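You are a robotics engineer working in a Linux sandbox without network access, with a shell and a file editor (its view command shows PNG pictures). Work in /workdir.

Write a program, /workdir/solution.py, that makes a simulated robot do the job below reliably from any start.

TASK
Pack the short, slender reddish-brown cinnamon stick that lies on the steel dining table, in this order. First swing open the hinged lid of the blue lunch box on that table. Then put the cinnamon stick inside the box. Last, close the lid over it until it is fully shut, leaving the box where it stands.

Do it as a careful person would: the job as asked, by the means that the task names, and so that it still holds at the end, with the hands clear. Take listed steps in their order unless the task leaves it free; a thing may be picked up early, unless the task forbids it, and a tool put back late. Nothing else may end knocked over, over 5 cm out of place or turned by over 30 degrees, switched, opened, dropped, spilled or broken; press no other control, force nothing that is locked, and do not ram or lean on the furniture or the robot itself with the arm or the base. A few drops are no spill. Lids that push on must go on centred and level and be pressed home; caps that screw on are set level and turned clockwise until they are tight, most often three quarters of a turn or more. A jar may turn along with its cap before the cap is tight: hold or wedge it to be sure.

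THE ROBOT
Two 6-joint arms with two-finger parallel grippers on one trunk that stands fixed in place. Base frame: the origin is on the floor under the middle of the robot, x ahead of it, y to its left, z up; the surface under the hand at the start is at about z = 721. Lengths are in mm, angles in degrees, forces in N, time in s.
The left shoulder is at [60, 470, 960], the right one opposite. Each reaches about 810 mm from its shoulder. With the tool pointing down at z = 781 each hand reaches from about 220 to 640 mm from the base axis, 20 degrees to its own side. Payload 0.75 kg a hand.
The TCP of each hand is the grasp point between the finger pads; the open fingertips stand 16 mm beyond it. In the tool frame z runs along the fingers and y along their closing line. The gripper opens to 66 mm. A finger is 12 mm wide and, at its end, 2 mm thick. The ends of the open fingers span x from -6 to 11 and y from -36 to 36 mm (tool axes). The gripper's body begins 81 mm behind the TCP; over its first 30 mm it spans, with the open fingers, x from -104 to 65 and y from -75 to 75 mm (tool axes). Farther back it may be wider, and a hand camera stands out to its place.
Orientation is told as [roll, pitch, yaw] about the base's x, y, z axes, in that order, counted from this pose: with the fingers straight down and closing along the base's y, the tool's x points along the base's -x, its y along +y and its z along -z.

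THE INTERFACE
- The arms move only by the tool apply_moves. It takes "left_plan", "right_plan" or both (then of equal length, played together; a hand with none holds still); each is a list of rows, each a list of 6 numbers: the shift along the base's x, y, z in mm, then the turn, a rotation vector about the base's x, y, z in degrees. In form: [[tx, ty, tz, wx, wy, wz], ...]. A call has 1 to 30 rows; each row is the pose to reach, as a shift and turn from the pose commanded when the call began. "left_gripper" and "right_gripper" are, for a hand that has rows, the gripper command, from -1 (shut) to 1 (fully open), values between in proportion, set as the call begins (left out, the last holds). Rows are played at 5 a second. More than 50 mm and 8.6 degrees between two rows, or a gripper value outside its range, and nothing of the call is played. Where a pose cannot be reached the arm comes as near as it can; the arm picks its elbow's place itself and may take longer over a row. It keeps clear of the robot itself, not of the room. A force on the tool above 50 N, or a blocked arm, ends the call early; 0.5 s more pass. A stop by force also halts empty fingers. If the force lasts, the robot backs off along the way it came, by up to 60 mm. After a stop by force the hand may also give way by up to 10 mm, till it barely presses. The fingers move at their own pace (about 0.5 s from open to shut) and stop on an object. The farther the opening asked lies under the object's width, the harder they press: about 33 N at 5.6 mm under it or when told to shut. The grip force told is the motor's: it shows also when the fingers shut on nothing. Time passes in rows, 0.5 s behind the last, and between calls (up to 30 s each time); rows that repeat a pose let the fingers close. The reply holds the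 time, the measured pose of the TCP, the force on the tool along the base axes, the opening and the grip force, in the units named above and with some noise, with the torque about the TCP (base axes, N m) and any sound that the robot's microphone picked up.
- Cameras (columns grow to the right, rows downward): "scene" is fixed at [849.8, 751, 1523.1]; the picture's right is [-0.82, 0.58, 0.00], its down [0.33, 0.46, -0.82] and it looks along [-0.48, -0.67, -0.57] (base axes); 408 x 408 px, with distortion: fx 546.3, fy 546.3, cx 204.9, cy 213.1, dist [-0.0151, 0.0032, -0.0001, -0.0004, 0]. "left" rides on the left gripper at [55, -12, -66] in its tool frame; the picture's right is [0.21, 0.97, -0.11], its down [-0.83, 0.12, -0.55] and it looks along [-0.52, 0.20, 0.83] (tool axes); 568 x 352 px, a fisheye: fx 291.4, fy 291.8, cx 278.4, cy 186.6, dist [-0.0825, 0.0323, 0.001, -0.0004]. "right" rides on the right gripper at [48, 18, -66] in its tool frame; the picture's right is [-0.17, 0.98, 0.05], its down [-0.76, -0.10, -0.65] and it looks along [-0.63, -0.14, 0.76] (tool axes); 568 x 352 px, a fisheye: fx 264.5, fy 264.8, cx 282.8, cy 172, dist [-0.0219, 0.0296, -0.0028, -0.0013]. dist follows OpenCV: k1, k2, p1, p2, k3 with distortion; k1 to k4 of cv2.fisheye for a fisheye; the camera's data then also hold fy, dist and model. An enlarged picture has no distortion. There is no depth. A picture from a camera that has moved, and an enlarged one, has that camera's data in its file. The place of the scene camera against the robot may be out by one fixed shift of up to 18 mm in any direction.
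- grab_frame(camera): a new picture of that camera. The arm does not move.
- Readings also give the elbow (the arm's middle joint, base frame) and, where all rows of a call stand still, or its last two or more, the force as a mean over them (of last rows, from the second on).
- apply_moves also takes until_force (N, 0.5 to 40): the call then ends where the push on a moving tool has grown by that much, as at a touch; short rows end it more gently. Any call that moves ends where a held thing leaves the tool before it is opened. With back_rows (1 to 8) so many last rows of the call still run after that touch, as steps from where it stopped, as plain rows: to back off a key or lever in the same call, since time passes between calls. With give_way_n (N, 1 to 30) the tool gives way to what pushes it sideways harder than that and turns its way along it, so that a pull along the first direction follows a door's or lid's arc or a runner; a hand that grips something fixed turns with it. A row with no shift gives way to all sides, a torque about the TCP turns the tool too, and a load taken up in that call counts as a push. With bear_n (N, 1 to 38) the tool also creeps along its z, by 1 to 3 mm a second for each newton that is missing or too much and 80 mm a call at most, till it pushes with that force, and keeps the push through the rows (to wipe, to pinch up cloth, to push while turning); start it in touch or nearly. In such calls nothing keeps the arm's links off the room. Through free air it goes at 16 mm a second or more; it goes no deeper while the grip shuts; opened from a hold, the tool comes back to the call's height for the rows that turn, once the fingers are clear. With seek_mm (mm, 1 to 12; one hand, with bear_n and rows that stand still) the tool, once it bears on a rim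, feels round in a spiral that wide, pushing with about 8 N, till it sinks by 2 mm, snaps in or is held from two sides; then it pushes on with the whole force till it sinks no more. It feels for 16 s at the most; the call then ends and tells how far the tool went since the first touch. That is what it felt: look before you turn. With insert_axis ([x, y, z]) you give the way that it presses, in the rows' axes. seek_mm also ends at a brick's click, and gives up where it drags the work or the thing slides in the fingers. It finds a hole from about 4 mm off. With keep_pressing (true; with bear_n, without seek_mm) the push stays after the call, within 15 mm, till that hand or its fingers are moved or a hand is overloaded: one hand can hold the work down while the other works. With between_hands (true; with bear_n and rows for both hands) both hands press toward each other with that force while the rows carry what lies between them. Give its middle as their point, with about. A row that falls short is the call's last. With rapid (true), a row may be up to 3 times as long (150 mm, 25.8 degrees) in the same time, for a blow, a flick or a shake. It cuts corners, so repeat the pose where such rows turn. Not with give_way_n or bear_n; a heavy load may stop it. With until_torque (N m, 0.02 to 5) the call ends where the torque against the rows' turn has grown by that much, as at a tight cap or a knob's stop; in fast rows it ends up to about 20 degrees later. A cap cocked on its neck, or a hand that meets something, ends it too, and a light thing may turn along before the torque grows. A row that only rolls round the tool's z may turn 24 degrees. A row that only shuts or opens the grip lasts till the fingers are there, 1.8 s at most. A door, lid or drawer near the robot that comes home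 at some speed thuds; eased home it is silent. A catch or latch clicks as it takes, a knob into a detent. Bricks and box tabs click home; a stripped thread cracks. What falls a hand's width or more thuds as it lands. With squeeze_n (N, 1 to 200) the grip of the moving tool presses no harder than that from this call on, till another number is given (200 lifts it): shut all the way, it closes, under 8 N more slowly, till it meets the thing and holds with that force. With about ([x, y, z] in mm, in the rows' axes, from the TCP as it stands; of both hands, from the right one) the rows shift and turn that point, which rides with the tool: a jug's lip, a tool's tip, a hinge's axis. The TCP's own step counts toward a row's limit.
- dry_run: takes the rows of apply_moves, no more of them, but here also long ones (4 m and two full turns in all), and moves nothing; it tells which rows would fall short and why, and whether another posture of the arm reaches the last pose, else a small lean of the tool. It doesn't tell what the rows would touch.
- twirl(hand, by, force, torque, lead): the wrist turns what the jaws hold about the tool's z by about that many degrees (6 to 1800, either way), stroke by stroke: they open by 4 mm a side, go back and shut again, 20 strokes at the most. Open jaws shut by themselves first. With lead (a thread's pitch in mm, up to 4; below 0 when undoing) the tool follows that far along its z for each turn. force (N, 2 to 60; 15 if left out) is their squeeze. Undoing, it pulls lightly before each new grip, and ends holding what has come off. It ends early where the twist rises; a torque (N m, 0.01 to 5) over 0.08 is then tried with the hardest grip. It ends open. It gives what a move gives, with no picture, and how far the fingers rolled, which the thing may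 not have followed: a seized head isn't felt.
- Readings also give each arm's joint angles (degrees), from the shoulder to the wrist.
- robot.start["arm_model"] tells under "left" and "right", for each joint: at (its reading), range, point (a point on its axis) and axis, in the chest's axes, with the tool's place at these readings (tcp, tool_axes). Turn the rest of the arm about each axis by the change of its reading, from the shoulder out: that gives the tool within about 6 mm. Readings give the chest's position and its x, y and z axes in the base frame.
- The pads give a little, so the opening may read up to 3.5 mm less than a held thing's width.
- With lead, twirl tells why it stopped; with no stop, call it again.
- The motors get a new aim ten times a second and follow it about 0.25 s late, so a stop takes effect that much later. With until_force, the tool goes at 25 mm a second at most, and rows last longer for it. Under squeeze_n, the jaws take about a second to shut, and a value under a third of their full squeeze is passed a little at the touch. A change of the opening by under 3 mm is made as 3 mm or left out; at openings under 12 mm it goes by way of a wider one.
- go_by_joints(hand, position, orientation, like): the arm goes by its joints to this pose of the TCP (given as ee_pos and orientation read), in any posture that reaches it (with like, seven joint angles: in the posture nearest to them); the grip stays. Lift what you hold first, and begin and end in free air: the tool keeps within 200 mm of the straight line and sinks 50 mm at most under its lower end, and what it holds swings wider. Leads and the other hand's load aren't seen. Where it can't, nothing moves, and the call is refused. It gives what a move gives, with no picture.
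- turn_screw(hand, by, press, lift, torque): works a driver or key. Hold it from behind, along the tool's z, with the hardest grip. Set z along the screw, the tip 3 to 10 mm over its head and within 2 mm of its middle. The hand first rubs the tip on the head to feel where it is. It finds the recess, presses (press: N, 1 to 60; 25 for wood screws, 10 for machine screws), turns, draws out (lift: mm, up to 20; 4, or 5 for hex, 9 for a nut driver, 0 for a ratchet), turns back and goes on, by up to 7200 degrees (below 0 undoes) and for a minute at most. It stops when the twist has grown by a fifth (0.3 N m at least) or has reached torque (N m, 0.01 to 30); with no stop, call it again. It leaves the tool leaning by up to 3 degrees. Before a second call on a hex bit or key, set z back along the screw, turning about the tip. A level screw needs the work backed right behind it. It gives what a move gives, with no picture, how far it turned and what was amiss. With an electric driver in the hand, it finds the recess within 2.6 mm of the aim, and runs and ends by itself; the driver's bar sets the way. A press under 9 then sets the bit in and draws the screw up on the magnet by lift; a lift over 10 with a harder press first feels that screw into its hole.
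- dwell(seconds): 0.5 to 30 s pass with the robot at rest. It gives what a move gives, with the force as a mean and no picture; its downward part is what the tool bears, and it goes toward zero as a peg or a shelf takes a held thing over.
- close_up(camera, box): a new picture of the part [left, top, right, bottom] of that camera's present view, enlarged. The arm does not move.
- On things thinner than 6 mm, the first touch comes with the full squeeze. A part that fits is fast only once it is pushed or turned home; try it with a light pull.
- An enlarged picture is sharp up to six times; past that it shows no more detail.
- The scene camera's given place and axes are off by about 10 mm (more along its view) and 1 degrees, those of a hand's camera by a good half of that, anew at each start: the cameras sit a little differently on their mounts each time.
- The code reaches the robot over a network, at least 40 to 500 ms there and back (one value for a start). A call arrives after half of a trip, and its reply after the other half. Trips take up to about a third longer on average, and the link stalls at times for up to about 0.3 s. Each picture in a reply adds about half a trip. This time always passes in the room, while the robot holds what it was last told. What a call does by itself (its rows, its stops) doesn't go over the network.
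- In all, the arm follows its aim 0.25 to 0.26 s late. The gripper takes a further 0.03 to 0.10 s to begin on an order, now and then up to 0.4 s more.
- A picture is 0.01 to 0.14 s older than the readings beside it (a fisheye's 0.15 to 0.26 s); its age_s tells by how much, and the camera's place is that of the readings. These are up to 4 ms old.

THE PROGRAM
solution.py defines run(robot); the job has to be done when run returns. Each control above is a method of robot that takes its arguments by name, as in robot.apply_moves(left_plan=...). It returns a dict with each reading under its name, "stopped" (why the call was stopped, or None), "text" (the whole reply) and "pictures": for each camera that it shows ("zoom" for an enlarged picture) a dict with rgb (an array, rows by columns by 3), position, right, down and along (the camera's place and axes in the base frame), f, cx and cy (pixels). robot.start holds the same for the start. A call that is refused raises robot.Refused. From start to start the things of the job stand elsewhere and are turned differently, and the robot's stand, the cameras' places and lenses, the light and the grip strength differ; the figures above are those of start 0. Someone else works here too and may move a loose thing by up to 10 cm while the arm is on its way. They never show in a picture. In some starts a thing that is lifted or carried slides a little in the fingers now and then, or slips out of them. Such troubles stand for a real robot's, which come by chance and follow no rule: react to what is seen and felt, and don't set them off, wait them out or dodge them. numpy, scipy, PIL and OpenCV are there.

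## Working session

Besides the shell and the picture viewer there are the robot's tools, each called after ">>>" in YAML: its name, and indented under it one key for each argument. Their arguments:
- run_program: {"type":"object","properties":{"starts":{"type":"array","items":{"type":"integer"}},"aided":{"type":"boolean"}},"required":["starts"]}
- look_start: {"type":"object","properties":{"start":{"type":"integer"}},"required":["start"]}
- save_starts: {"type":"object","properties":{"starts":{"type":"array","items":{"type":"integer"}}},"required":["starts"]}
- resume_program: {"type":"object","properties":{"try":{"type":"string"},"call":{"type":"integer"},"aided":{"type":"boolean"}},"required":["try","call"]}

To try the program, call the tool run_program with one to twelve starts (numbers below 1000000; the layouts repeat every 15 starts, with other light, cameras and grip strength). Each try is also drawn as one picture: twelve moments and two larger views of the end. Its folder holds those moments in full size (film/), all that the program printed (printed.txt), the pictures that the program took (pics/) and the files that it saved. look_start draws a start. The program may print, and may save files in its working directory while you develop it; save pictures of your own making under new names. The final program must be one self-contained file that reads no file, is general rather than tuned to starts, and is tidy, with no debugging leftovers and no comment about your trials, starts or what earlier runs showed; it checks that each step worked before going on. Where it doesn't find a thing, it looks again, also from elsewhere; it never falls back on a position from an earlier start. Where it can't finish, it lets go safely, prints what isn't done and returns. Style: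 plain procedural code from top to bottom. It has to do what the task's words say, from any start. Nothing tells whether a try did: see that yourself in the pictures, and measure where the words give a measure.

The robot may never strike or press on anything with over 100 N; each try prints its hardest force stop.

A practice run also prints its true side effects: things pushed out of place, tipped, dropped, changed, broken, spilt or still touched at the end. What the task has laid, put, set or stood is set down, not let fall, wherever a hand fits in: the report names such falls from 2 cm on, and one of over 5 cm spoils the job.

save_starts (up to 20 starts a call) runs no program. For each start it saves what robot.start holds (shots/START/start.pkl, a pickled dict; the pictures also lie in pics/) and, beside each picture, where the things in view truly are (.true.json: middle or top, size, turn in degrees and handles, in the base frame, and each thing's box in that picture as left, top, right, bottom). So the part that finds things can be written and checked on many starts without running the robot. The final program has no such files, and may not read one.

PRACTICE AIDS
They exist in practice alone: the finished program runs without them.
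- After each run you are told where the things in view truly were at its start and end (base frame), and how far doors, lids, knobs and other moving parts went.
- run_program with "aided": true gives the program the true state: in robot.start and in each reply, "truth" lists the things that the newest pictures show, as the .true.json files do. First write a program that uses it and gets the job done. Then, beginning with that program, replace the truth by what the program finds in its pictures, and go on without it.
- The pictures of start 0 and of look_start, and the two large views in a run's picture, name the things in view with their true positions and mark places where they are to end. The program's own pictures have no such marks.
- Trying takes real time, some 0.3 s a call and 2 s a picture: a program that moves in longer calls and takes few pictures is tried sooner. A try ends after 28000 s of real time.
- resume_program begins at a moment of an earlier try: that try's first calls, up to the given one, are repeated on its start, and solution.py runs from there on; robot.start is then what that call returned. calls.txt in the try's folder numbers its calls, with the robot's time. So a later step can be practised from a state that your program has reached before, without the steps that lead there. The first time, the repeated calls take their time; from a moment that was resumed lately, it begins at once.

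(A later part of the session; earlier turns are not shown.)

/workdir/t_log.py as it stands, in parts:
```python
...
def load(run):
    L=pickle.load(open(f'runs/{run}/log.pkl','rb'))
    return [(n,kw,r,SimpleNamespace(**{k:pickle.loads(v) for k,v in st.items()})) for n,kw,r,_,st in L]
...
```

```bash
cd /workdir && sed -n 420,560p src/e_task.py; cat src/d_stick.py; cat dev.py; cat sh.sh
```

```text
                plans.append(SimpleNamespace(cost=cost + way[0], hand=hand, take=take, start=start, lay=way[1]))
                break
    return plans


def handover_spots(box):
    """Spots on the table beside the box (in its frame) that both arms reach best."""
    spots = [rot(Z, angle) @ X * 185 for angle in range(0, 360, 10)]
    return sorted(spots, key=lambda spot: max(np.linalg.norm(from_box(spot, box) - shoulder(hand)) for hand in SIDE)
                  + 10 * max(0, 280 - from_box(spot, box)[0]))[:5]


def take_stick(plan):
    hand, (flip, lean, sway) = plan.hand, plan.take
    travel(hand, plan.start, 66)
    for distance in (40, 20):
        planned = S.stick
        S.stick = min(sticks_in(take_view(hand)), key=lambda ends: np.linalg.norm((ends - planned).mean(0)), default=None)
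        if S.stick is None:
            raise Setback("the stick is not where it was")
        S.stick = S.stick[::1 if (S.stick[1] - S.stick[0]) @ (planned[1] - planned[0]) > 0 else -1]
        note('stick', stick_err()) #D
        if np.linalg.norm(S.stick - planned, axis=1).max() > 22:
            raise Setback("the stick lies elsewhere now")
        place = pinching(S.stick.mean(0), heading(S.stick[1] - S.stick[0]) + flip, lean, sway)
        glide(hand, *sighting(place, distance))
    settle(hand, *raised(place, 16))
    glide(hand, *raised(place, -4), 4, 44)
    grip(hand, 0, 11)
    glide(hand, *raised(place, 12), 4)
    if not holding(hand):
        raise Setback("the fingers missed the stick")


def carry(hand, place):
    """Take the stick to a pose at that pose's height, round the box where its lid is in the way."""
    box, goal = S.known[BOX], inverse(hand, *place)
    glide(hand, *raised(pose(hand), place[0][2] - pose(hand)[0][2]))
    halfway = forward(hand, (joints(hand) + goal) / 2)
    for point in [halfway[0], *from_box(corners((-150, 150), (-10, -70, -130), [0]), box)]:
        station = solve(hand, [(np.r_[point[:2], place[0][2]], halfway[1])], 1)
        path = station and stepped(hand, [joints(hand), *station, goal], 14)
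        if path and all(clearance(hand, q, 12, box) > 6 for q in path):
            return follow(hand, path)
    return travel(hand, goal)


def lay_stick(plan):
    hand, place = plan.hand, laying(S.known, *plan.lay)
    carry(hand, raised(place, 60))
    settle(hand, *raised(place, 16))
    glide(hand, *raised(place, -3), 3)
    grip(hand, 28, 11)
    glide(hand, *raised(place, 60))
    grip(hand, 66, 200)


def pack_stick(_):
    if S.stick is None:
        middle = from_box([0, 0, 10], S.known)
        view = gaze(nearer_hand(middle), middle, S.known[3] + 90, 75)
        if refit_box(view, 3) and stick_in_box(view):
            return True
        find_stick([])
    box = S.known[BOX]
    plan = cheapest(packing_plans(box, S.stick, FLOOR_SPOTS) or packing_plans(box, S.stick, handover_spots(box)), "the stick")
    park(OTHER[plan.hand])
    take_stick(plan)
    S.stick = None
    lay_stick(plan)
    return False


# ---------------------------------------------------------------- the job

def let_go():
    """Set down what a hand holds, and draw both hands back from the work."""
    for hand in SIDE:
        with suppress(Setback, S.robot.Refused):
            if holding(hand):
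                tip = pose(hand)[0] + pose(hand)[1] @ TIP
                drop = tip[2] - S.known[2]
                drops = np.arange(0, drop, 2)
                touch = box_gap(tip - np.outer(drops, Z), S.known) < 1
                glide(hand, *raised(pose(hand), -np.r_[drops[touch], drop][0]), 5)
                grip(hand, 28, 11)
                S.stick = None
        with suppress(Setback, S.robot.Refused):
            if clearance(hand, joints(hand), S.last[hand + "_opening"], S.known[BOX]) < 20:
                glide(hand, *raised(pose(hand), 0, 45), 5)
            if not holding(hand):
                grip(hand, None, 200)


def carry_out(step, attempts):
    """Repeat a step, which looks and then acts, until it sees that its work is done."""
    for attempt in range(attempts):
        try:
            if step(attempt):
                return True
        except (Setback, S.robot.Refused) as trouble:
            print("Setback:", trouble)
            note('SETBACK', step.__name__, trouble) #D
            let_go()
    return False


def begin(robot):
    S.robot, S.last, S.stick, S.dice = robot, robot.start, None, np.random.default_rng(0)
    S.known = np.zeros(36)
    S.known[BOX] = 450, 0, 721, 0, 1.05, 0
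    S.spread = np.diag(np.square(BOX_SPREAD + SCENE_SPREAD + LASTING_SPREAD * 2 + PASSING_SPREAD * 2))
    S.seat, S.aim, S.lead, S.sent = {}, {}, {}, {}
    for hand in SIDE:
        come_to_rest(hand, np.zeros(6))


def stand_clear(_):
    for hand in SIDE:
        park(hand)
    return True


def run(robot):
    begin(robot)
    steps = [("find the box and the stick", survey, 3), ("open the lid", open_lid, 14),
             ("lay the stick in the box", pack_stick, 10), ("shut the lid", close_lid, 8),
             ("leave the box in its place", straighten_box, 5)]
    while steps and carry_out(*steps[0][1:]):
        print("Done:", steps.pop(0)[0])
    for name, _, _ in steps:
        print("Not done:", name)
    carry_out(stand_clear, 3)
# ---------------------------------------------------------------- seeing the stick

STICK_RADIUS = 6


def log_colours(view, points):
    """Logarithms of red, green and blue at a grid of points of the base frame."""
    at, axes = camera_pose(view)
    pixels = to_pixels(view, (points.reshape(-1, 3) - at) @ axes).reshape(len(points), -1, 2)
    return np.log(sample(view["smooth"], pixels) + 12)


def stands_out(view, middle, along):
    """Whether a bar is red-brown, and more so than all that lies round it."""
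    angles = np.linspace(0, 2 * np.pi, 40)[:, None]
    inside = middle + 20 * np.cos(angles) * along
    around = middle + 42 * np.cos(angles) * along + 22 * np.sin(angles) * np.cross(Z, along)
    inside, around = -np.diff(log_colours(view, np.array([inside, around])))
    redder, yellower = np.median(inside, 0) - np.median(around, 0)
    return (np.median(inside[:, 0]) > max(0, np.percentile(around[:, 0], 95)) + .16
            and redder < .7 and .08 * redder < yellower < 1.25 * redder)


def sticks_in(view):
    """The two ends of each short red-brown bar that lies at the table's height."""
    at, axes = camera_pose(view)
    xs, ys = np.mgrid[170:760, -480:480]
    ground = np.dstack([xs, ys, np.full(xs.shape, S.known[2] + STICK_RADIUS)])
    points = (ground.reshape(-1, 3) - at) @ axes
    seen = (in_sight(view, points, 2) & (unit(points) @ axes[2] < -.45)).reshape(xs.shape)
    hidden = cv2.dilate(np.uint8(~seen), np.ones((5, 5))) > 0
    redness = cv2.GaussianBlur(log_colours(view, ground) @ np.float32([1, -.7, -.3]), (0, 0), 1)
    redness = cv2.morphologyEx(redness, cv2.MORPH_TOPHAT, cv2.getStructuringElement(cv2.MORPH_ELLIPSE, (27, 27)))
    found = []
    for level in (.3, .22, .16, .11, .08):
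        count, labels, stats, _ = cv2.connectedComponentsWithStats(np.uint8((redness > level) & seen))
        for patch in (labels == k for k in range(1, count) if 300 < stats[k, cv2.CC_STAT_AREA] < 1600):
            middle, (spreads, ways) = ground[patch].mean(0), np.linalg.eigh(np.cov(ground[patch].T))
            width, length = np.sqrt(12 * spreads[1:])
            if (42 < length < 76 and 7 < width < 22 and patch.sum() > .8 * length * width
                    and np.percentile(redness[patch], 80) > 1.6 * level and not hidden[patch].any()
                    and stands_out(view, middle, ways[:, 2])
                    and all(np.linalg.norm(middle - ends.mean(0)) > 15 for ends in found)):
                found.append(middle + np.outer([-.5, .5], ways[:, 2] * length))
    return found


def stick_in_box(view):
    """Whether enough brown shows on the box's blue floor."""
    floor = from_box(corners(np.arange(-92, 92), np.arange(-58, 58), [4 + STICK_RADIUS]), S.known)
    at, axes = camera_pose(view)
    points = (floor - at) @ axes
    seen = in_sight(view, points, 3) & covered(points, (from_box(ring(96, 62, 22, 42.5), S.known) - at) @ axes)
    red, green, blue = log_colours(view, floor)[:, 0].T
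    return (seen & (red > blue + .1) & (red > green + .1)).sum() > 150




# ================================================================ development harness
import pickle, traceback, time, sys
np.set_printoptions(suppress=True, linewidth=220)
LOG = []; TRUE = {}
def note(*a):
    with open('log.txt', 'a') as f: print(*[np.round(x, 1) if isinstance(x, np.ndarray) else round(float(x), 2) if isinstance(x, float) else x for x in a], file=f)
def true_box():
    l, b = TRUE.get('lunch box lid'), TRUE.get('lunch box')
    if not l or not b: return np.zeros(6)
    return np.r_[b['centre'][:2], TRUE.setdefault('z', b['foot_top_z'][0]), b['yaw'], TRUE.setdefault('s', b['size'][0] / 200), l['now']]
def box_err():
    e = S.known[:6] - true_box(); e[3] = (e[3] + 180) % 360 - 180; e[4] *= 100; return e
def stick_err():
    t = TRUE.get('cinnamon quill')
    return S.stick.mean(0) - (t['centre'] if t else 0)
class Spy:
    def __init__(self, robot): self.r = robot; self.start = robot.start; self.Refused = robot.Refused; self.n = 0; self.see('start', {}, robot.start)
    def see(self, name, kw, r):
        LOG.append((name, kw, r, S.known.copy() if hasattr(S, 'known') else None, {k: pickle.dumps(v) for k, v in vars(S).items() if k not in ('robot', 'last')}))
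        for t in r.get('truth', []):
            if 'tilt' in t or 'pivot' in t: TRUE[t['name']] = t
    def __getattr__(self, name):
        def call(**kw):
            r = getattr(self.r, name)(**kw); self.n += 1; self.see(name, kw, r)
            who = [f.name for f in traceback.extract_stack()[:-1] if f.name not in ('play', 'follow', 'run', 'job', '<module>', '<listcomp>')][-2:]
            if 'left_ee_pos' in r:
                keep = S.last; S.last = r; out = []
                for h in SIDE:
                    if h + '_plan' in kw or kw.get('hand') == h:
                        out += [h[0], np.int32(pose(h)[0].round()), 'e', pose(h)[0] - forward(h, S.aim[h] + joint_error(h))[0], 'q', np.int32(read_joints(h).round()), 'd5', (read_joints(h) - S.aim[h])[5], 'F', np.int32(r[h + '_force']), r[h + '_opening']]
                S.last = keep
                extra = [x[:200] for x in r['text'].split('\n') if any(w in x.lower() for w in ('sound', 'heard', 'click', 'short', 'reach', 'thud'))]
                note('#%d' % self.n, '/'.join(who), *out, r['stopped'] or '', 'T', true_box()[[0, 1, 3, 5]], TRUE.get('lunch box', {}).get('tilt', ''), TRUE.get('cinnamon quill', {}).get('centre', '') if 'stick' in str(traceback.extract_stack()) else '', *extra)
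            return r
        return call
job = globals().get('experiment') or run
def run(robot):
    t = time.process_time()
    try: job(Spy(robot))
    except Exception: note(traceback.format_exc()); print(traceback.format_exc()[-400:])
    finally: note('cpu', time.process_time() - t); pickle.dump(LOG, open('log.pkl', 'wb'))
#!/bin/bash
# compact log
sed -E 's/ +/ /g; s/\[ /[/g; s/ \]/]/g; s/\.0\b//g; s/\. / /g; s/\.\]/]/g' runs/$1/log.txt | grep -E "${2:-.}" | grep -vE "${3:-zzzz}"
```

```bash
cd /workdir && cat src/c_see.py; cat t_plan.py | head -40; cat t_all.py; cat t_v.py
```

```text
# ---------------------------------------------------------------- cameras

def camera_axes(picture):
    u, _, vt = np.linalg.svd(np.array([picture["right"], picture["down"], picture["along"]], float).T)
    return u @ vt


def distortion(picture, t):
    k = picture.get("dist", np.zeros(4))
    high = k[2] * t ** 6 + k[3] * t ** 8 if picture.get("model") == "fisheye" else 0
    return 1 + k[0] * t ** 2 + k[1] * t ** 4 + high


def to_pixels(picture, points):
    """Pixels of points given in the camera's axes."""
    r = np.hypot(points[:, 0], points[:, 1]) + 1e-9
    t = np.minimum(np.arctan2(r, points[:, 2]), 1.5)
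    if picture.get("model") != "fisheye":
        t = np.tan(t)
    flat = points[:, :2] * (t * distortion(picture, t) / r)[:, None]
    return flat * [picture["f"], picture.get("fy", picture["f"])] + [picture["cx"], picture["cy"]]


def to_rays(picture, pixels):
    flat = (pixels - [picture["cx"], picture["cy"]]) / [picture["f"], picture.get("fy", picture["f"])]
    t = r = np.hypot(*flat.T) + 1e-9
    for _ in range(8):
        t = r / distortion(picture, t)
    if picture.get("model") != "fisheye":
        t = np.arctan(t)
    return np.c_[flat * (np.sin(t) / r)[:, None], np.cos(t)]


def sample(image, pixels):
    pixels = pixels.astype(np.float32)
    return cv2.remap(image, pixels[..., 0], pixels[..., 1], cv2.INTER_LINEAR, borderMode=cv2.BORDER_REPLICATE)


def make_view(camera, picture):
    """A picture together with its camera's place: in the base frame, or in its hand's frame."""
    view = dict(picture, camera=camera, at=np.array(picture["position"], float), axes=camera_axes(picture),
                smooth=cv2.GaussianBlur(picture["rgb"].astype(np.float32), (0, 0), .8))
    if camera in SIDE:
        position, axes = read_pose(camera)
        view.update(at=axes.T @ (view["at"] - position), axes=axes.T @ view["axes"],
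                    joints=read_joints(camera), opening=S.last[camera + "_opening"])
    return view


def take_view(camera):
    return make_view(camera, S.robot.grab_frame(camera=camera)["pictures"][camera])


def zoom_view(view, middle, radius):
    """An enlarged picture of what lies round a point."""
    at, axes = camera_pose(view)
    pixel = to_pixels(view, (middle[None] - at) @ axes)[0]
    size = np.array(view["rgb"].shape[1::-1])
    half = int(np.clip(radius * view["f"] / np.linalg.norm(middle - at), 34, size.min() // 2))
    pixel = np.clip(pixel, half, size - half).astype(int)
    reply = S.robot.close_up(camera=view["camera"], box=np.r_[pixel - half, pixel + half].tolist())
    return make_view(view["camera"], reply["pictures"]["zoom"])


def mount(view):
    seat = S.seat[view["camera"]]
    return view["at"] + seat[:3], rot(seat[3:]) @ view["axes"]


def camera_pose(view, error=None):
    camera = view["camera"]
    if error is None:
        error = joint_error(camera) if camera in SIDE else S.known[SCENE]
    if camera not in SIDE:
        return view["at"] + error[:3], rot(error[3:]) @ view["axes"]
    position, axes = forward(camera, view["joints"] + error)
    at, turn = mount(view)
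    return position + axes @ at, axes @ turn


def seat_camera(views):
    """How a hand's camera truly sits (shift, turn), from the edges of its own dark fingers."""
    view = views[0]
    spots = []
    for side in (1, -1):
        shape = finger(side, view["opening"])
        for a, b, parts in ((4, 0, np.linspace(0, .95, 15)), (0, 1, np.linspace(.2, .8, 8)),
                            (3, 7, np.linspace(.05, 1, 15))):
            spots += [(shape[a] + (shape[b] - shape[a]) * f, shape[b] - shape[a], shape[:8].mean(0)) for f in parts]
    points, along, inside = np.array(spots).transpose(1, 0, 2)

    def pixels(p, seat):
        return to_pixels(view, (p - view["at"] - seat[:3]) @ rot(seat[3:]) @ view["axes"])

    def outward(seat):
        here = pixels(points, seat)
        normal = unit((pixels(points + along * .01, seat) - here)[:, ::-1] * [1, -1])
        return normal * np.sign(((here - pixels(inside, seat)) * normal).sum(1))[:, None]

    def rise(image, where, step):
        return np.maximum(sample(image, where + step) - sample(image, where - step), 0).max(-1)

    step, grid, best = outward(np.zeros(6))[::2] * 2.5, np.arange(-14, 14.1, .8), -1
    for depth in np.arange(-21, 21.1, 1.5):
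        shifts = corners(grid, grid, [depth])
        moved = ((points[::2] - view["at"]) @ view["axes"])[None] - shifts[:, None]
        where = to_pixels(view, moved.reshape(-1, 3)).reshape(len(shifts), -1, 2)
        score = np.mean([np.sqrt(rise(v["smooth"], where, step) / (sample(v["smooth"], where - step).max(-1) + 25))
                         for v in views], 0).clip(0, 1).mean(1)
        if score.max() > best:
            best, seat = score.max(), np.r_[view["axes"] @ shifts[score.argmax()], 0, 0, 0]
    for span in (6, 3):
        normal, steps = outward(seat), np.arange(-span, span + .1, .25)
        where = pixels(points, seat)[:, None] + normal[:, None] * steps[:, None]
        score = sum(np.sqrt(rise(v["smooth"], where, normal[:, None] * 1.2)) for v in views)
        edge = where[np.arange(len(where)), score.argmax(1)]
        seat = least_squares(lambda s: np.r_[((pixels(points, s) - edge) * normal).sum(1), s[:3] / 8, s[3:] * 3],
                             seat, loss="cauchy").x
    return seat


# ---------------------------------------------------------------- seeing the box

def silhouette(solid):
    """Outline corners of a convex solid in camera axes, and the inward normals of their cone."""
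    rays = unit(solid)
    middle = unit(rays.mean(0))
    for _ in range(20):
        if (rays @ middle).min() > .1:
            break
        middle = unit(middle + .15 * rays[(rays @ middle).argmin()])
    across = np.cross(middle, [.3, 1, .1])
    flat = np.c_[rays @ across, rays @ np.cross(middle, across)] / np.maximum(rays @ middle, 1e-3)[:, None]
    order = cv2.convexHull(flat.astype(np.float32) * 1000, returnPoints=False)[:, 0]
    normals = unit(np.cross(rays[order], np.roll(rays[order], -1, 0)))
    return order, normals * np.sign(normals @ rays.mean(0))[:, None]


def covered(points, solid, margin=0.0):
    return (unit(points) @ silhouette(solid)[1].T).min(1) > -margin


def in_sight(view, points, margin):
    """Which points (camera axes) lie well within the picture and clear of the fingers."""
    size = np.array(view["rgb"].shape[1::-1])
    pixels = to_pixels(view, points)
    seen = ((pixels > 6) & (pixels < size - 7)).all(1) & (points[:, 2] > 0)
    if view.get("model") == "fisheye":
        seen &= np.linalg.norm(pixels - size / 2, axis=1) < .475 * size[0]
    if view["camera"] in SIDE:
        at, axes = mount(view)
        for side in (1, -1):
            seen &= ~covered(points, (finger(side, view["opening"]) - at) @ axes, margin / view["f"])
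    return seen


def blue_mask(view):
    red, green, blue = view["smooth"].transpose(2, 0, 1)
    return (blue > 1.3 * red + 6) & (blue > 1.1 * green + 2)


def blue_edge(view, pixels, normals, span):
    """Along each normal: how far off the blue ends, and how plainly."""
    steps = np.arange(-span, span + .01, max(.25, span / 40))
    line = pixels[:, None] + normals[:, None] * steps[:, None]
    deep, inner, outer, far = (sample(view["smooth"], line + normals[:, None] * k) for k in (-3.3, -1.3, 1.3, 3.3))
    blue_in, blue_out = deep[..., 2] - deep[..., 0], far[..., 2] - far[..., 0]
    contrast = np.linalg.norm(inner - outer, axis=-1)
    score = (np.sqrt(contrast) * np.clip((blue_in - blue_out) / (np.abs(blue_in) + 10), 0, .6)
             * np.clip(blue_in / (deep[..., 2] + 10) * 5, 0, 1))
    near = np.abs(steps - steps[score.argmax(1)][:, None]) <= 2
    return steps[(contrast * near).argmax(1)], score.max(1)


def outline(view, parts, index, margin):
    """Spots on the free outline of one part: weights of the corners, pixels, outward normals."""
    solid = parts[index]
    first, planes = silhouette(solid)
    second, far, rays = np.roll(first, -1), np.linalg.norm(solid, axis=1), unit(solid)
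    lengths = np.linalg.norm(rays[second] - rays[first], axis=1) * view["f"]
    starts = np.r_[0, np.cumsum(lengths)]
    spots = np.arange(.1, starts[-1], 4)
    k = np.searchsorted(starts, spots) - 1
    f = (spots - starts[k]) / lengths[k]
    f = f * far[first[k]] / (f * far[first[k]] + (1 - f) * far[second[k]])
    pick = np.eye(len(solid), sum(map(len, parts)), sum(map(len, parts[:index])))
    weights = pick[first[k]] * (1 - f)[:, None] + pick[second[k]] * f[:, None]
    points = weights @ np.concatenate(parts)
    pixels = to_pixels(view, points)
    normals = unit((to_pixels(view, points + np.cross(planes[k], points) * 1e-3) - pixels)[:, ::-1] * [1, -1])
    normals *= np.sign((normals * (to_pixels(view, points - planes[k] * .1) - pixels)).sum(1))[:, None]
    free = in_sight(view, points, margin)
    for other in parts[:index] + parts[index + 1:]:
        free &= ~covered(points, other, (1 if index > 1 else -.3) / view["f"])
    return weights[free], pixels[free], normals[free]


def parts_in_view(view, box, error=None):
    at, axes = camera_pose(view, error)
    return [(part - at) @ axes for part in box_parts(box)]


def doubt(indices, spread):
    S.spread[indices, indices] += np.square(spread)


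def fit_box(view, span=40):
    """Update the estimate from the box's outline in one view. Tells whether it matched."""
    camera = view["camera"]
    prior, spread = S.known.copy(), S.spread.copy()
    every = np.eye(len(prior))
    if camera in SIDE:
        passing = PASSING[camera]
        prior[passing], spread[passing], spread[:, passing] = 0, 0, 0
        spread[passing, passing] = np.square(PASSING_SPREAD)
        used = np.r_[every[BOX], every[LASTING[camera]] + every[passing]]
    else:
        used = np.r_[every[BOX], every[SCENE]]
    known, firmness = prior.copy(), np.linalg.inv(spread)
    for radius in [r for r in (40, 40, 25, 15, 10, 6, 4, 3, 3) if r <= span]:
        state = used @ known
        parts = parts_in_view(view, state[:6], state[6:])
        found = [outline(view, parts, k, 5 + radius / 2) for k in range(2 if radius > 6 else len(parts))]
        weights, pixels, normals = (np.concatenate(column) for column in zip(*found))
        if len(pixels) < 30:
            return False
        offset, score = blue_edge(view, pixels, normals, radius)
        edge = pixels + normals * offset[:, None]

        def misses(s):
            points = weights @ np.concatenate(parts_in_view(view, s[:6], s[6:]))
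            return ((to_pixels(view, points) - edge) * normals).sum(1)

        slope = np.array([misses(state + e * 1e-3) + offset for e in np.eye(12)]).T * 1e3 @ used
        for slack in (.5, .25, .2, .2):
            miss = misses(used @ known)
            trust = (score > .8) / (1 + (miss / (radius * slack)) ** 2) / max(1.5, radius / 2) ** 2
            total = firmness + slope.T * trust @ slope
            known -= np.linalg.solve(total, slope.T @ (trust * miss) + firmness @ (known - prior))
    S.match = np.mean((score > .8) & (np.abs(miss) < 1.5))
    if S.match < .5:
        return False
    S.known, S.spread = known, np.linalg.inv(total)
    return True


def overlap(view, mask, boxes):
    """For each guess at the box: how well its silhouette agrees with a mask (0 to 1)."""
    rows, columns = np.mgrid[2:mask.shape[0]:4, 2:mask.shape[1]:4].reshape(2, -1)
    rays = to_rays(view, np.c_[columns, rows])
    seen = in_sight(view, rays, 3)
    rays, blue, scores = rays[seen], mask[rows, columns][seen], []
    for box in boxes:
        body, lid = parts_in_view(view, box)[:2]
        inside = covered(rays, body) | covered(rays, lid)
        scores.append((inside & blue).sum() / max((inside | blue).sum(), 1))
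    return np.array(scores)


def spot_box(view, yaws):
    """Search a whole view for the box, and start its place anew from there."""
    count, labels, stats, middles = cv2.connectedComponentsWithStats(
        cv2.morphologyEx(blue_mask(view).astype(np.uint8), cv2.MORPH_OPEN, np.ones((3, 3))))
    at, axes = camera_pose(view)
    best, found = .55, None
    for k in [k for k in range(1, count) if stats[k, cv2.CC_STAT_AREA] > 600]:
        box = S.known[BOX]
        ray = axes @ to_rays(view, middles[k:k + 1])[0]
        box[:2] = (at + ray * (box[2] + 35 - at[2]) / min(ray[2], -.05))[:2]
        if not (150 < box[0] < 760 and abs(box[1]) < 500):
            continue
        for change in ("turn", 20, 8, "turn", 4):
            guesses = ([np.r_[box[:3], yaw, box[4:]] for yaw in yaws] if change == "turn" else
                       [box + np.r_[step * change, 0, 0, 0] for step in corners((-1, 0, 1), (-1, 0, 1), [0])])
            scores = overlap(view, labels == k, guesses)
            box = guesses[scores.argmax()]
        if scores.max() > best:
            best, found = scores.max(), box
    if found is None:
        return False
    before = S.known.copy(), S.spread.copy()
    S.known[BOX] = found
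    doubt([0, 1, 3], [40, 40, 10])
    if fit_box(view, 15 if view["camera"] == "scene" else 25):
        return True
    S.known, S.spread = before
    return False


def front_evidence(view):
    """Above zero where the long wall in view bears what it is supposed to: the lip and flap, or the hinges."""
    box = S.known[BOX]
    at, axes = camera_pose(view)
    side = np.sign((at - box[:3]) @ rot(Z, box[3]) @ Y)
    if side * unit(at - from_box([0, 66 * side, 42], box)) @ rot(Z, box[3]) @ Y < .3:
        return 0.0
    strengths = []
    for shapes, mirror in (((LIP, FLAP), -side), ((KNUCKLE, KNUCKLE * [-1, 1, 1]), side)):
        parts = [(from_box(shape * [1, mirror, 1], box) - at) @ axes for shape in shapes]
        _, pixels, normals = (np.concatenate(c) for c in zip(*[outline(view, parts, k, 5) for k in (0, 1)]))
        if len(pixels) < 15:
            return 0.0
        line = sample(view["smooth"], pixels[:, None] + normals[:, None] * np.arange(-3, 4)[:, None]).sum(-1)
        strengths.append(np.log(np.abs(line[:, 2:] - line[:, :-2]).max(1) + 2).mean())
    return side * (strengths[1] - strengths[0])


import pickle,time,sys,glob
exec(''.join(open(f).read() for f in sorted(glob.glob('src/*.py'))))
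def note(*a): pass
def box_err(): return 0
S.known=np.zeros(36); L=pickle.load(open('lay.pkl','rb')); L[12][0][[2,4]]=710,1.1
np.set_printoptions(linewidth=200,suppress=True)
from t_plan import *
import t_plan
t_plan.note=lambda *a: print('   ',*a)
S.dice=np.random.default_rng(0); rng=np.random.default_rng(1)
N={4:(-21,0,7),6:(51,0,-11),7:(-17,-66,11),9:(-19,19,12),14:(-21,0,7)}
def c(P): return round(min(p.cost for p in P)) if P else '--'
for k in map(int,sys.argv[1:]) if sys.argv[1:] else range(15):
    box0,stick=L[k]; n=N.get(k,(0,0,0)); box0=np.r_[box0[:5],0.]+[n[0],n[1],0,n[2],0,0]; out=[]; t=time.time()
    for j in range(4):
        box=box0+(j>0)*rng.normal(size=6)*[10,10,2,4,.01,0]; S.stick=np.array(stick)
        r=[c(catch_plans(box)),c(swing_plans(box,RAISING))]
        box[5]=105; r.append(c(packing_plans(box,S.stick,FLOOR_SPOTS))); S.stick=None; r.append(c(swing_plans(box,LOWERING))); out.append(' '.join(map(str,r)))
    print(k,' | '.join(out),round(time.time()-t),flush=True)
from t_log import *
ims=[]; ks=list(map(int,sys.argv[2:]))
for k,v,T in views(sys.argv[1]):
    print(k,end=' ')
    if k in ks: ims.append(overlay(v))
if ims: sheet(ims,'a.png',3 if len(ims)>4 else 2)
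```

```bash
cd /workdir && ls runs | tail -12; ./sh.sh '043*_1' 'swing_lid|PLAN|LID|SETBACK' | head -50; cat t_log.py
```

```text
041_start13
041_start15
041_start4
042_start0
042_start8
043_start1
043_start11
043_start2
043_start3
043_start4
043_start6
043_start7
from t_plan import *
def load(run):
    L=pickle.load(open(f'runs/{run}/log.pkl','rb'))
    return [(n,kw,r,SimpleNamespace(**{k:pickle.loads(v) for k,v in st.items()})) for n,kw,r,_,st in L]
if __name__=='__main__':
  for run,ks in (('038_start11',(41,42,43)),('038_start0',(35,36))):
    L=load(run)
    for k in ks:
        n,kw,r,st=L[k]; S.last=r
        for h in SIDE: print(k,h,(st.sent[h]-read_joints(h)).round(1),np.linalg.norm(forward(h,st.sent[h])[0]-read_pose(h)[0]).round(),np.linalg.norm(turn_between(forward(h,st.sent[h])[1],read_pose(h)[1])).round(1))
    print(r['stopped'])
def views(run):
    Lg=load(run); lid=0; T={}
    for k,(n,kw,r,st) in enumerate(Lg):
        if 'left_ee_pos' in r: last=r
        for t in r.get('truth',[]):
            if 'tilt' in t or 'pivot' in t: T[t['name']]=t
        if n in ('grab_frame','close_up'):
            for a,b in vars(st).items(): setattr(S,a,b)
            S.last=last
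            yield k,make_view(kw['camera'],list(r['pictures'].values())[0]),T
def overlay(v):
    I=v['rgb'].copy(); parts=parts_in_view(v,S.known[BOX])
    for k in range(5):
        _,px,nr=outline(v,parts,k,5)
        if not len(px): continue
        o,sc=blue_edge(v,px,nr,3)
        for u,a,s in zip(px,o,sc): cv2.circle(I,tuple(np.int32(u.round())),1,(0,255,0) if abs(a)<1.5 and s>.8 else (255,0,0),-1)
    return I
def sheet(ims,name,cols=3,scale=1):
    H=max(i.shape[0] for i in ims); W=max(i.shape[1] for i in ims); rows=-(-len(ims)//cols); M=np.zeros((rows*H,cols*W,3),np.uint8)
    for k,i in enumerate(ims): M[k//cols*H:k//cols*H+i.shape[0],k%cols*W:k%cols*W+i.shape[1]]=i
    cv2.imwrite('pics/'+name,cv2.resize(M,None,fx=scale,fy=scale,interpolation=cv2.INTER_AREA)[...,::-1])sed: can't read runs/043*_1/log.txt: No such file or directory
```

```bash
cd /workdir && ./sh.sh 043_start1 'swing_lid|PLAN|LID|SETBACK' | head -30; echo; ./sh.sh 043_start2 'swing_lid|PLAN|LID|SETBACK' | head -40
```

```text
LID -0.24 -0
PLAN the lid's top 53 {'cost': -35, 'hand': 'right', 'start': [41, 38, 68, 0, 53, -0]}
LID -0.17 -0
PLAN the catch 82 {'cost': 15, 'front': 'left', 'rear': 'right', 'end': 1, 'dip': 45, 'behind': (33, 0, 42, 90), 'front_start': [30, 56, 60, 56, 69, -70], 'rear_start': [19, 34, 98, 64, 52, -26]}
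LID 2.49 2.6
PLAN the lid's rim 10 {'hand': 'left', 'spot': (0, -66, 90), 'lower': -1, 'shut': (0, 20), 'wide': (20, -75), 'gaps': (66, 66, 66), 'start': [29, 48, 84, -88, -53, -36], 'cost': 42}
#74 open_lid/swing_lid l [487 -10 812] e [-0.8 0.7 4.9] q [34 57 72 -89 -45 -32] d5 -0.13 F [-15 12 7] 66 T [490 -75 -178 2.6] 0 
#75 open_lid/swing_lid l [488 -13 809] e [0.5 1.5 -7.9] q [35 57 71 -92 -43 -28] d5 -0.38 F [12 -7 -11] 66 T [490 -76 -178 2.6] 0 
#76 open_lid/swing_lid l [488 -29 828] e [-0.3 -0.4 -1.6] q [37 55 70 -94 -40 -24] d5 0.81 F [0 0 -9] 66 T [490 -88 -178 10.2] 0 
#77 open_lid/swing_lid l [489 -45 860] e [0.3 -1.4 -0.4] q [39 52 69 -96 -35 -19] d5 -0.02 F [-1 2 -9] 66 T [491 -90 -179 24.7] 0 
#78 open_lid/swing_lid l [492 -84 907] e [2.2 -1.5 5.3] q [43 50 61 -108 -28 -3] d5 1.12 F [-14 14 4] 66 T [492 -93 -179 49.7] 0 
#79 open_lid/swing_lid l [491 -119 921] e [0.3 -0.3 2.1] q [47 54 51 -123 -24 15] d5 0.34 F [-15 17 5] 66 T [493 -107 -179 60.1] 0 
#80 open_lid/swing_lid l [493 -161 920] e [0.2 0.8 -3.7] q [51 65 30 -147 -26 41] d5 -1.21 F [-21 21 4] 66 T [495 -150 -177 59.6] 0 
#81 swing_lid/glide l [481 -129 940] e [0.9 -1.5 -9.5] q [50 52 51 -136 -21 30] d5 1.65 F [20 -22 -6] 66 T [495 -161 -176 2.6] 0 
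LID 1.9 2.6
PLAN the lid's rim 12 {'hand': 'right', 'spot': (0, -66, 90), 'lower': -1, 'shut': (40, 50), 'wide': (0, -30), 'gaps': (66, 66, 66), 'start': [62, 48, 72, -54, 76, -113], 'cost': 27}
#95 open_lid/swing_lid r [485 -124 797] e [0.3 0.2 0] q [56 53 72 -57 69 -108] d5 -0.14 F [-9 -12 6] 66 T [496 -165 -177 2.6] 0 
#96 open_lid/swing_lid r [484 -127 799] e [-1.9 0 -5.9] q [56 52 73 -56 67 -108] d5 0.14 F [9 15 -9] 66 T [496 -167 -177 3] 0 
#97 open_lid/swing_lid r [494 -134 816] e [0.4 0.7 0.5] q [53 50 72 -52 67 -112] d5 -0.13 F [0 0 -9] 66 T [501 -175 -179 9.1] 0 
#98 open_lid/swing_lid r [496 -149 844] e [0.9 0 -0.3] q [51 45 72 -44 70 -119] d5 -0.39 F [1 1 -8] 66 T [502 -183 -179 20.3] 0 
#99 open_lid/swing_lid r [494 -188 885] e [-1.9 0.3 0.6] q [45 38 73 -32 73 -128] d5 0.17 F [9 10 -5] 66 T [501 -189 -178 2.6] 0 
#100 open_lid/swing_lid r [499 -223 902] e [0.8 0.7 2.7] q [39 34 74 -25 75 -135] d5 0.16 F [14 12 -4] 66 T [501 -189 -178 2.6] 0 
#101 open_lid/swing_lid r [500 -265 902] e [0.5 -0.4 -0.3] q [33 32 76 -18 77 -143] d5 -0.2 F [10 7 -5] 66 T [501 -189 -178 2.6] 0 
#102 swing_lid/glide r [499 -251 951] e [3 2.7 1.1] q [34 31 69 -17 85 -144] d5 0.02 F [0 0 -8] 66 T [501 -189 -178 2.6] 0 
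LID 9.27 2.6
PLAN the lid's rim 16 {'hand': 'right', 'spot': (0, -66, 90), 'lower': -1, 'shut': (40, 40), 'wide': (0, -30), 'gaps': (66, 66, 66), 'start': [61, 52, 69, -58, 83, -118], 'cost': 23}
#112 open_lid/swing_lid r [492 -150 802] e [-1.2 0.3 1.8] q [55 56 70 -61 76 -112] d5 0.29 F [0 1 6] 65.8 T [505 -192 -179 2.6] 0 
#113 open_lid/swing_lid r [495 -155 802] e [0.4 -1.3 -6.7] q [54 55 71 -58 74 -112] d5 -0.28 F [6 10 -9] 66 T [507 -195 -179 3] 0 
#114 open_lid/swing_lid r [502 -162 818] e [0.1 1.1 -0.8] q [52 52 71 -55 73 -115] d5 -0.37 F [0 0 -8] 66 T [511 -201 179 10] 0 
#115 open_lid/swing_lid r [502 -180 847] e [-1.2 -1.2 -0.4] q [50 46 72 -48 74 -120] d5 0.15 F [11 12 -7] 66 T [511 -209 180 22.6] 0 

LID 0.15 -0
PLAN the catch 54 {'cost': 14, 'front': 'right', 'rear': 'left', 'end': -1, 'dip': 50, 'behind': (-33, 20, 42, 0), 'front_start': [39, 46, 76, 61, 40, -52], 'rear_start': [12, 52, 62, 50, 74, -108]}
LID 2.77 2.6
PLAN the lid's rim 8 {'hand': 'left', 'spot': (0, -66, 90), 'lower': 1, 'shut': (40, 40), 'wide': (20, -30), 'gaps': (66, 66, 66), 'start': [64, 50, 72, 112, -64, 54], 'cost': 32}
#65 open_lid/swing_lid l [509 52 803] e [-1.2 -1.4 0.2] q [60 59 64 108 -60 52] d5 -0.4 F [-12 17 8] 65.9 T [544 94 -28 2.6] 0 
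#66 open_lid/swing_lid l [512 55 802] e [-0.9 -0.2 -9.1] q [59 57 65 110 -57 52] d5 -0.1 F [7 -14 -11] 65.9 T [545 97 -28 3] 0 
#67 open_lid/swing_lid l [524 61 823] e [-0.2 -0.2 -1.2] q [57 55 64 114 -57 48] d5 -0.44 F [-2 0 -7] 65.9 T [551 101 -26 11] 0 
#68 open_lid/swing_lid l [533 76 854] e [0.3 0.4 -1.4] q [54 50 65 121 -56 41] d5 -0.15 F [4 -6 -7] 65.9 T [551 102 -26 25.2] 0 
#69 open_lid/swing_lid l [553 114 899] e [0 0.2 0.7] q [48 43 64 134 -57 30] d5 0.27 F [6 -8 -7] 65.9 T [551 102 -26 50.2] 0 
#70 open_lid/swing_lid l [574 146 917] e [2.5 -2.7 3.3] q [42 41 63 144 -57 21] d5 0.11 F [-1 0 -9] 65.9 T [551 102 -26 66.6] 0 
#71 open_lid/swing_lid l [593 189 919] e [-0.3 0.3 2.8] q [36 39 63 154 -57 12] d5 -0.2 F [-5 2 -4] 65.9 T [551 102 -26 105] 0 
#72 swing_lid/glide l [575 183 973] e [2 -3.3 9.4] q [37 34 61 155 -63 11] d5 -0.32 F [0 1 -8] 65.9 T [551 102 -26 105] 0 
LID 106.05 105
PLAN the stick 1 {'cost': 13, 'hand': 'left', 'take': (0, 0, 0), 'start': [46, 32, 88, 0, 60, -100], 'lay': (array([-25., 0., 10]), 270, 0, 12)}
LID 107.5 105
PLAN the lid's rim 21 {'hand': 'left', 'spot': (-100, -25, 0), 'lower': -1, 'shut': (0, 30), 'wide': (20, 0), 'gaps': (32, 44, 66), 'start': [17, 13, 145, -17, -49, 23], 'cost': 11}
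#110 close_lid/swing_lid l [522 257 855] e [-0.7 1.1 -3.6] q [22 30 126 -16 -46 20] d5 -0.09 F [-11 5 6] 65.9 T [550 102 -26 105] 0 
#111 close_lid/swing_lid l [508 217 871] e [0.7 0.5 0.5] q [30 28 126 -5 -48 -10] d5 0.5 F [-4 4 6] 47.9 T [550 102 -26 88.2] 0 
#112 close_lid/swing_lid l [485 179 865] e [0.4 -0.5 -0.4] q [37 29 125 0 -47 -38] d5 0.95 F [-7 7 5] 52.2 T [550 103 -26 54.6] 0 
#113 close_lid/swing_lid l [466 148 842] e [-0.9 0.2 1] q [43 31 123 8 -42 -66] d5 1.06 F [-8 8 5] 56.2 T [550 103 -26 30.1] 0 
#114 close_lid/swing_lid l [460 133 818] e [-0.4 0.7 -0.4] q [46 34 120 16 -38 -86] d5 1.01 F [-7 7 6] 59 T [551 103 -26 12.9] 0 
#115 close_lid/swing_lid l [451 132 809] e [0.1 0.7 -2.6] q [48 34 119 24 -36 -97] d5 0.04 F [7 -7 -12] 59 T [550 103 -27 6.2] 0 
#116 close_lid/swing_lid l [433 140 825] e [1.8 -0.4 4.2] q [50 30 124 28 -37 -100] d5 -0.48 F [6 -9 -12] 59 T [550 103 -27 2.6] 0 
#117 swing_lid/glide l [402 156 856] e [-0.2 -0.9 0.7] q [52 21 131 31 -36 -103] d5 0.01 F [6 -9 -12] 59 T [550 103 -27 2.6] 0 
LID 3.3 2.6
PLAN the lid's top 42 {'cost': -30, 'hand': 'left', 'start': [40, 42, 60, 3, 58, -8]}
LID 0.74 -0
PLAN the lid's top 37 {'cost': -32, 'hand': 'left', 'start': [41, 42, 62, -13, 61, -140]}
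LID 0.73 -0
```

```bash
cd /workdir && cat > t_gr.py <<'E'
from t_log import *
for run in sys.argv[1:]:
    Lg=load(run); print(run)
    for k,(n,kw,r,st) in enumerate(Lg):
        if kw.get('squeeze_n',200)<100:
            h='left' if 'left_plan' in kw else 'right'
            if kw.get(h+'_gripper',0)>-.9: continue
            for j in range(k-2,k+3):
                rr=Lg[j][2]
                if h+'_ee_pos' in rr: print('  ',j,rr['time_s'],rr[h+'_ee_pos'],rr[h+'_force'],rr[h+'_opening'],rr[h+'_finger_force'],[t['centre'] for t in rr.get('truth',[]) if 'quill' in t['name']][:1])
            print()
E
python3 t_gr.py 042_start0 043_start2 043_start6 043_start3 | head -80
```

```text
042_start0
   87 211.5 [295.3, 6.4, 760.0] [-4.7, 7.3, 3.9] 65.9 0.1 [[290.0, 5.0, 728.0]]
   88 214.1 [295.5, 8.7, 740.6] [-4.0, 8.3, 13.7] 43.5 0.1 [[290.0, 5.0, 728.0]]
   89 220.4 [294.9, 6.3, 740.4] [-6.7, 10.1, 16.9] 26.5 8.0 [[290.0, 5.0, 728.0]]
   90 222.2 [296.5, 6.8, 745.5] [2.8, -5.4, -0.3] 11.6 12.6 [[290.0, 6.0, 728.0]]
   91 224.9 [295.2, 7.9, 802.6] [-0.7, 2.4, -8.2] 11.5 11.9 [[290.0, 7.0, 785.0]]

043_start2
   85 218.2 [336.0, 105.3, 753.5] [3.6, -2.8, 4.5] 65.9 0.1 [[339.0, 109.0, 727.0]]
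   86 220.6 [337.1, 104.6, 737.2] [-12.5, 16.7, 14.0] 42.8 0.1 [[339.0, 109.0, 727.0]]
   87 229.1 [338.1, 103.2, 736.6] [-1.8, 2.4, 16.0] 31.7 9.7 [[339.0, 109.0, 727.0]]
   88 231.5 [334.4, 110.2, 742.4] [5.6, -7.5, -2.4] 10.1 14.3 [[336.0, 114.0, 727.0]]
   89 234.3 [338.5, 107.5, 801.7] [-0.9, 1.7, -9.2] 10.1 14.1 [[340.0, 111.0, 786.0]]

043_start6
   95 228.2 [249.0, -62.3, 756.2] [1.4, -6.5, 4.6] 66.0 0.0 [[247.0, -63.0, 728.0]]
   96 230.5 [248.1, -60.0, 740.6] [-11.5, 32.7, 15.4] 42.0 0.1 [[247.0, -63.0, 728.0]]
   97 238.7 [247.8, -60.4, 740.5] [4.6, -4.9, 16.9] 35.9 9.5 [[247.0, -63.0, 728.0]]
   98 240.4 [247.9, -59.6, 740.6] [6.2, -14.6, -0.9] 11.0 0.2 [[245.0, -61.0, 728.0]]
   99 243.6 [248.6, -61.2, 803.9] [-2.4, 6.7, -7.7] 4.4 10.0 [[246.0, -63.0, 791.0]]

043_start3
   89 184.7 [361.0, -253.8, 758.8] [-9.5, -8.1, 4.7] 66.0 0.1 [[361.0, -259.0, 732.0]]
   90 186.6 [360.2, -254.3, 742.2] [2.6, 2.3, 15.6] 43.6 0.0 [[361.0, -259.0, 732.0]]
   91 194.8 [359.9, -254.3, 742.1] [-1.6, -0.7, 17.9] 26.2 9.0 [[361.0, -259.0, 732.0]]
   92 196.6 [362.1, -255.6, 751.6] [5.8, 4.3, -9.0] 10.3 11.2 [[362.0, -259.0, 735.0]]
   93 199.4 [363.0, -255.7, 815.1] [-0.9, 0.8, -10.9] 10.3 11.8 [[362.0, -259.0, 799.0]]
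```

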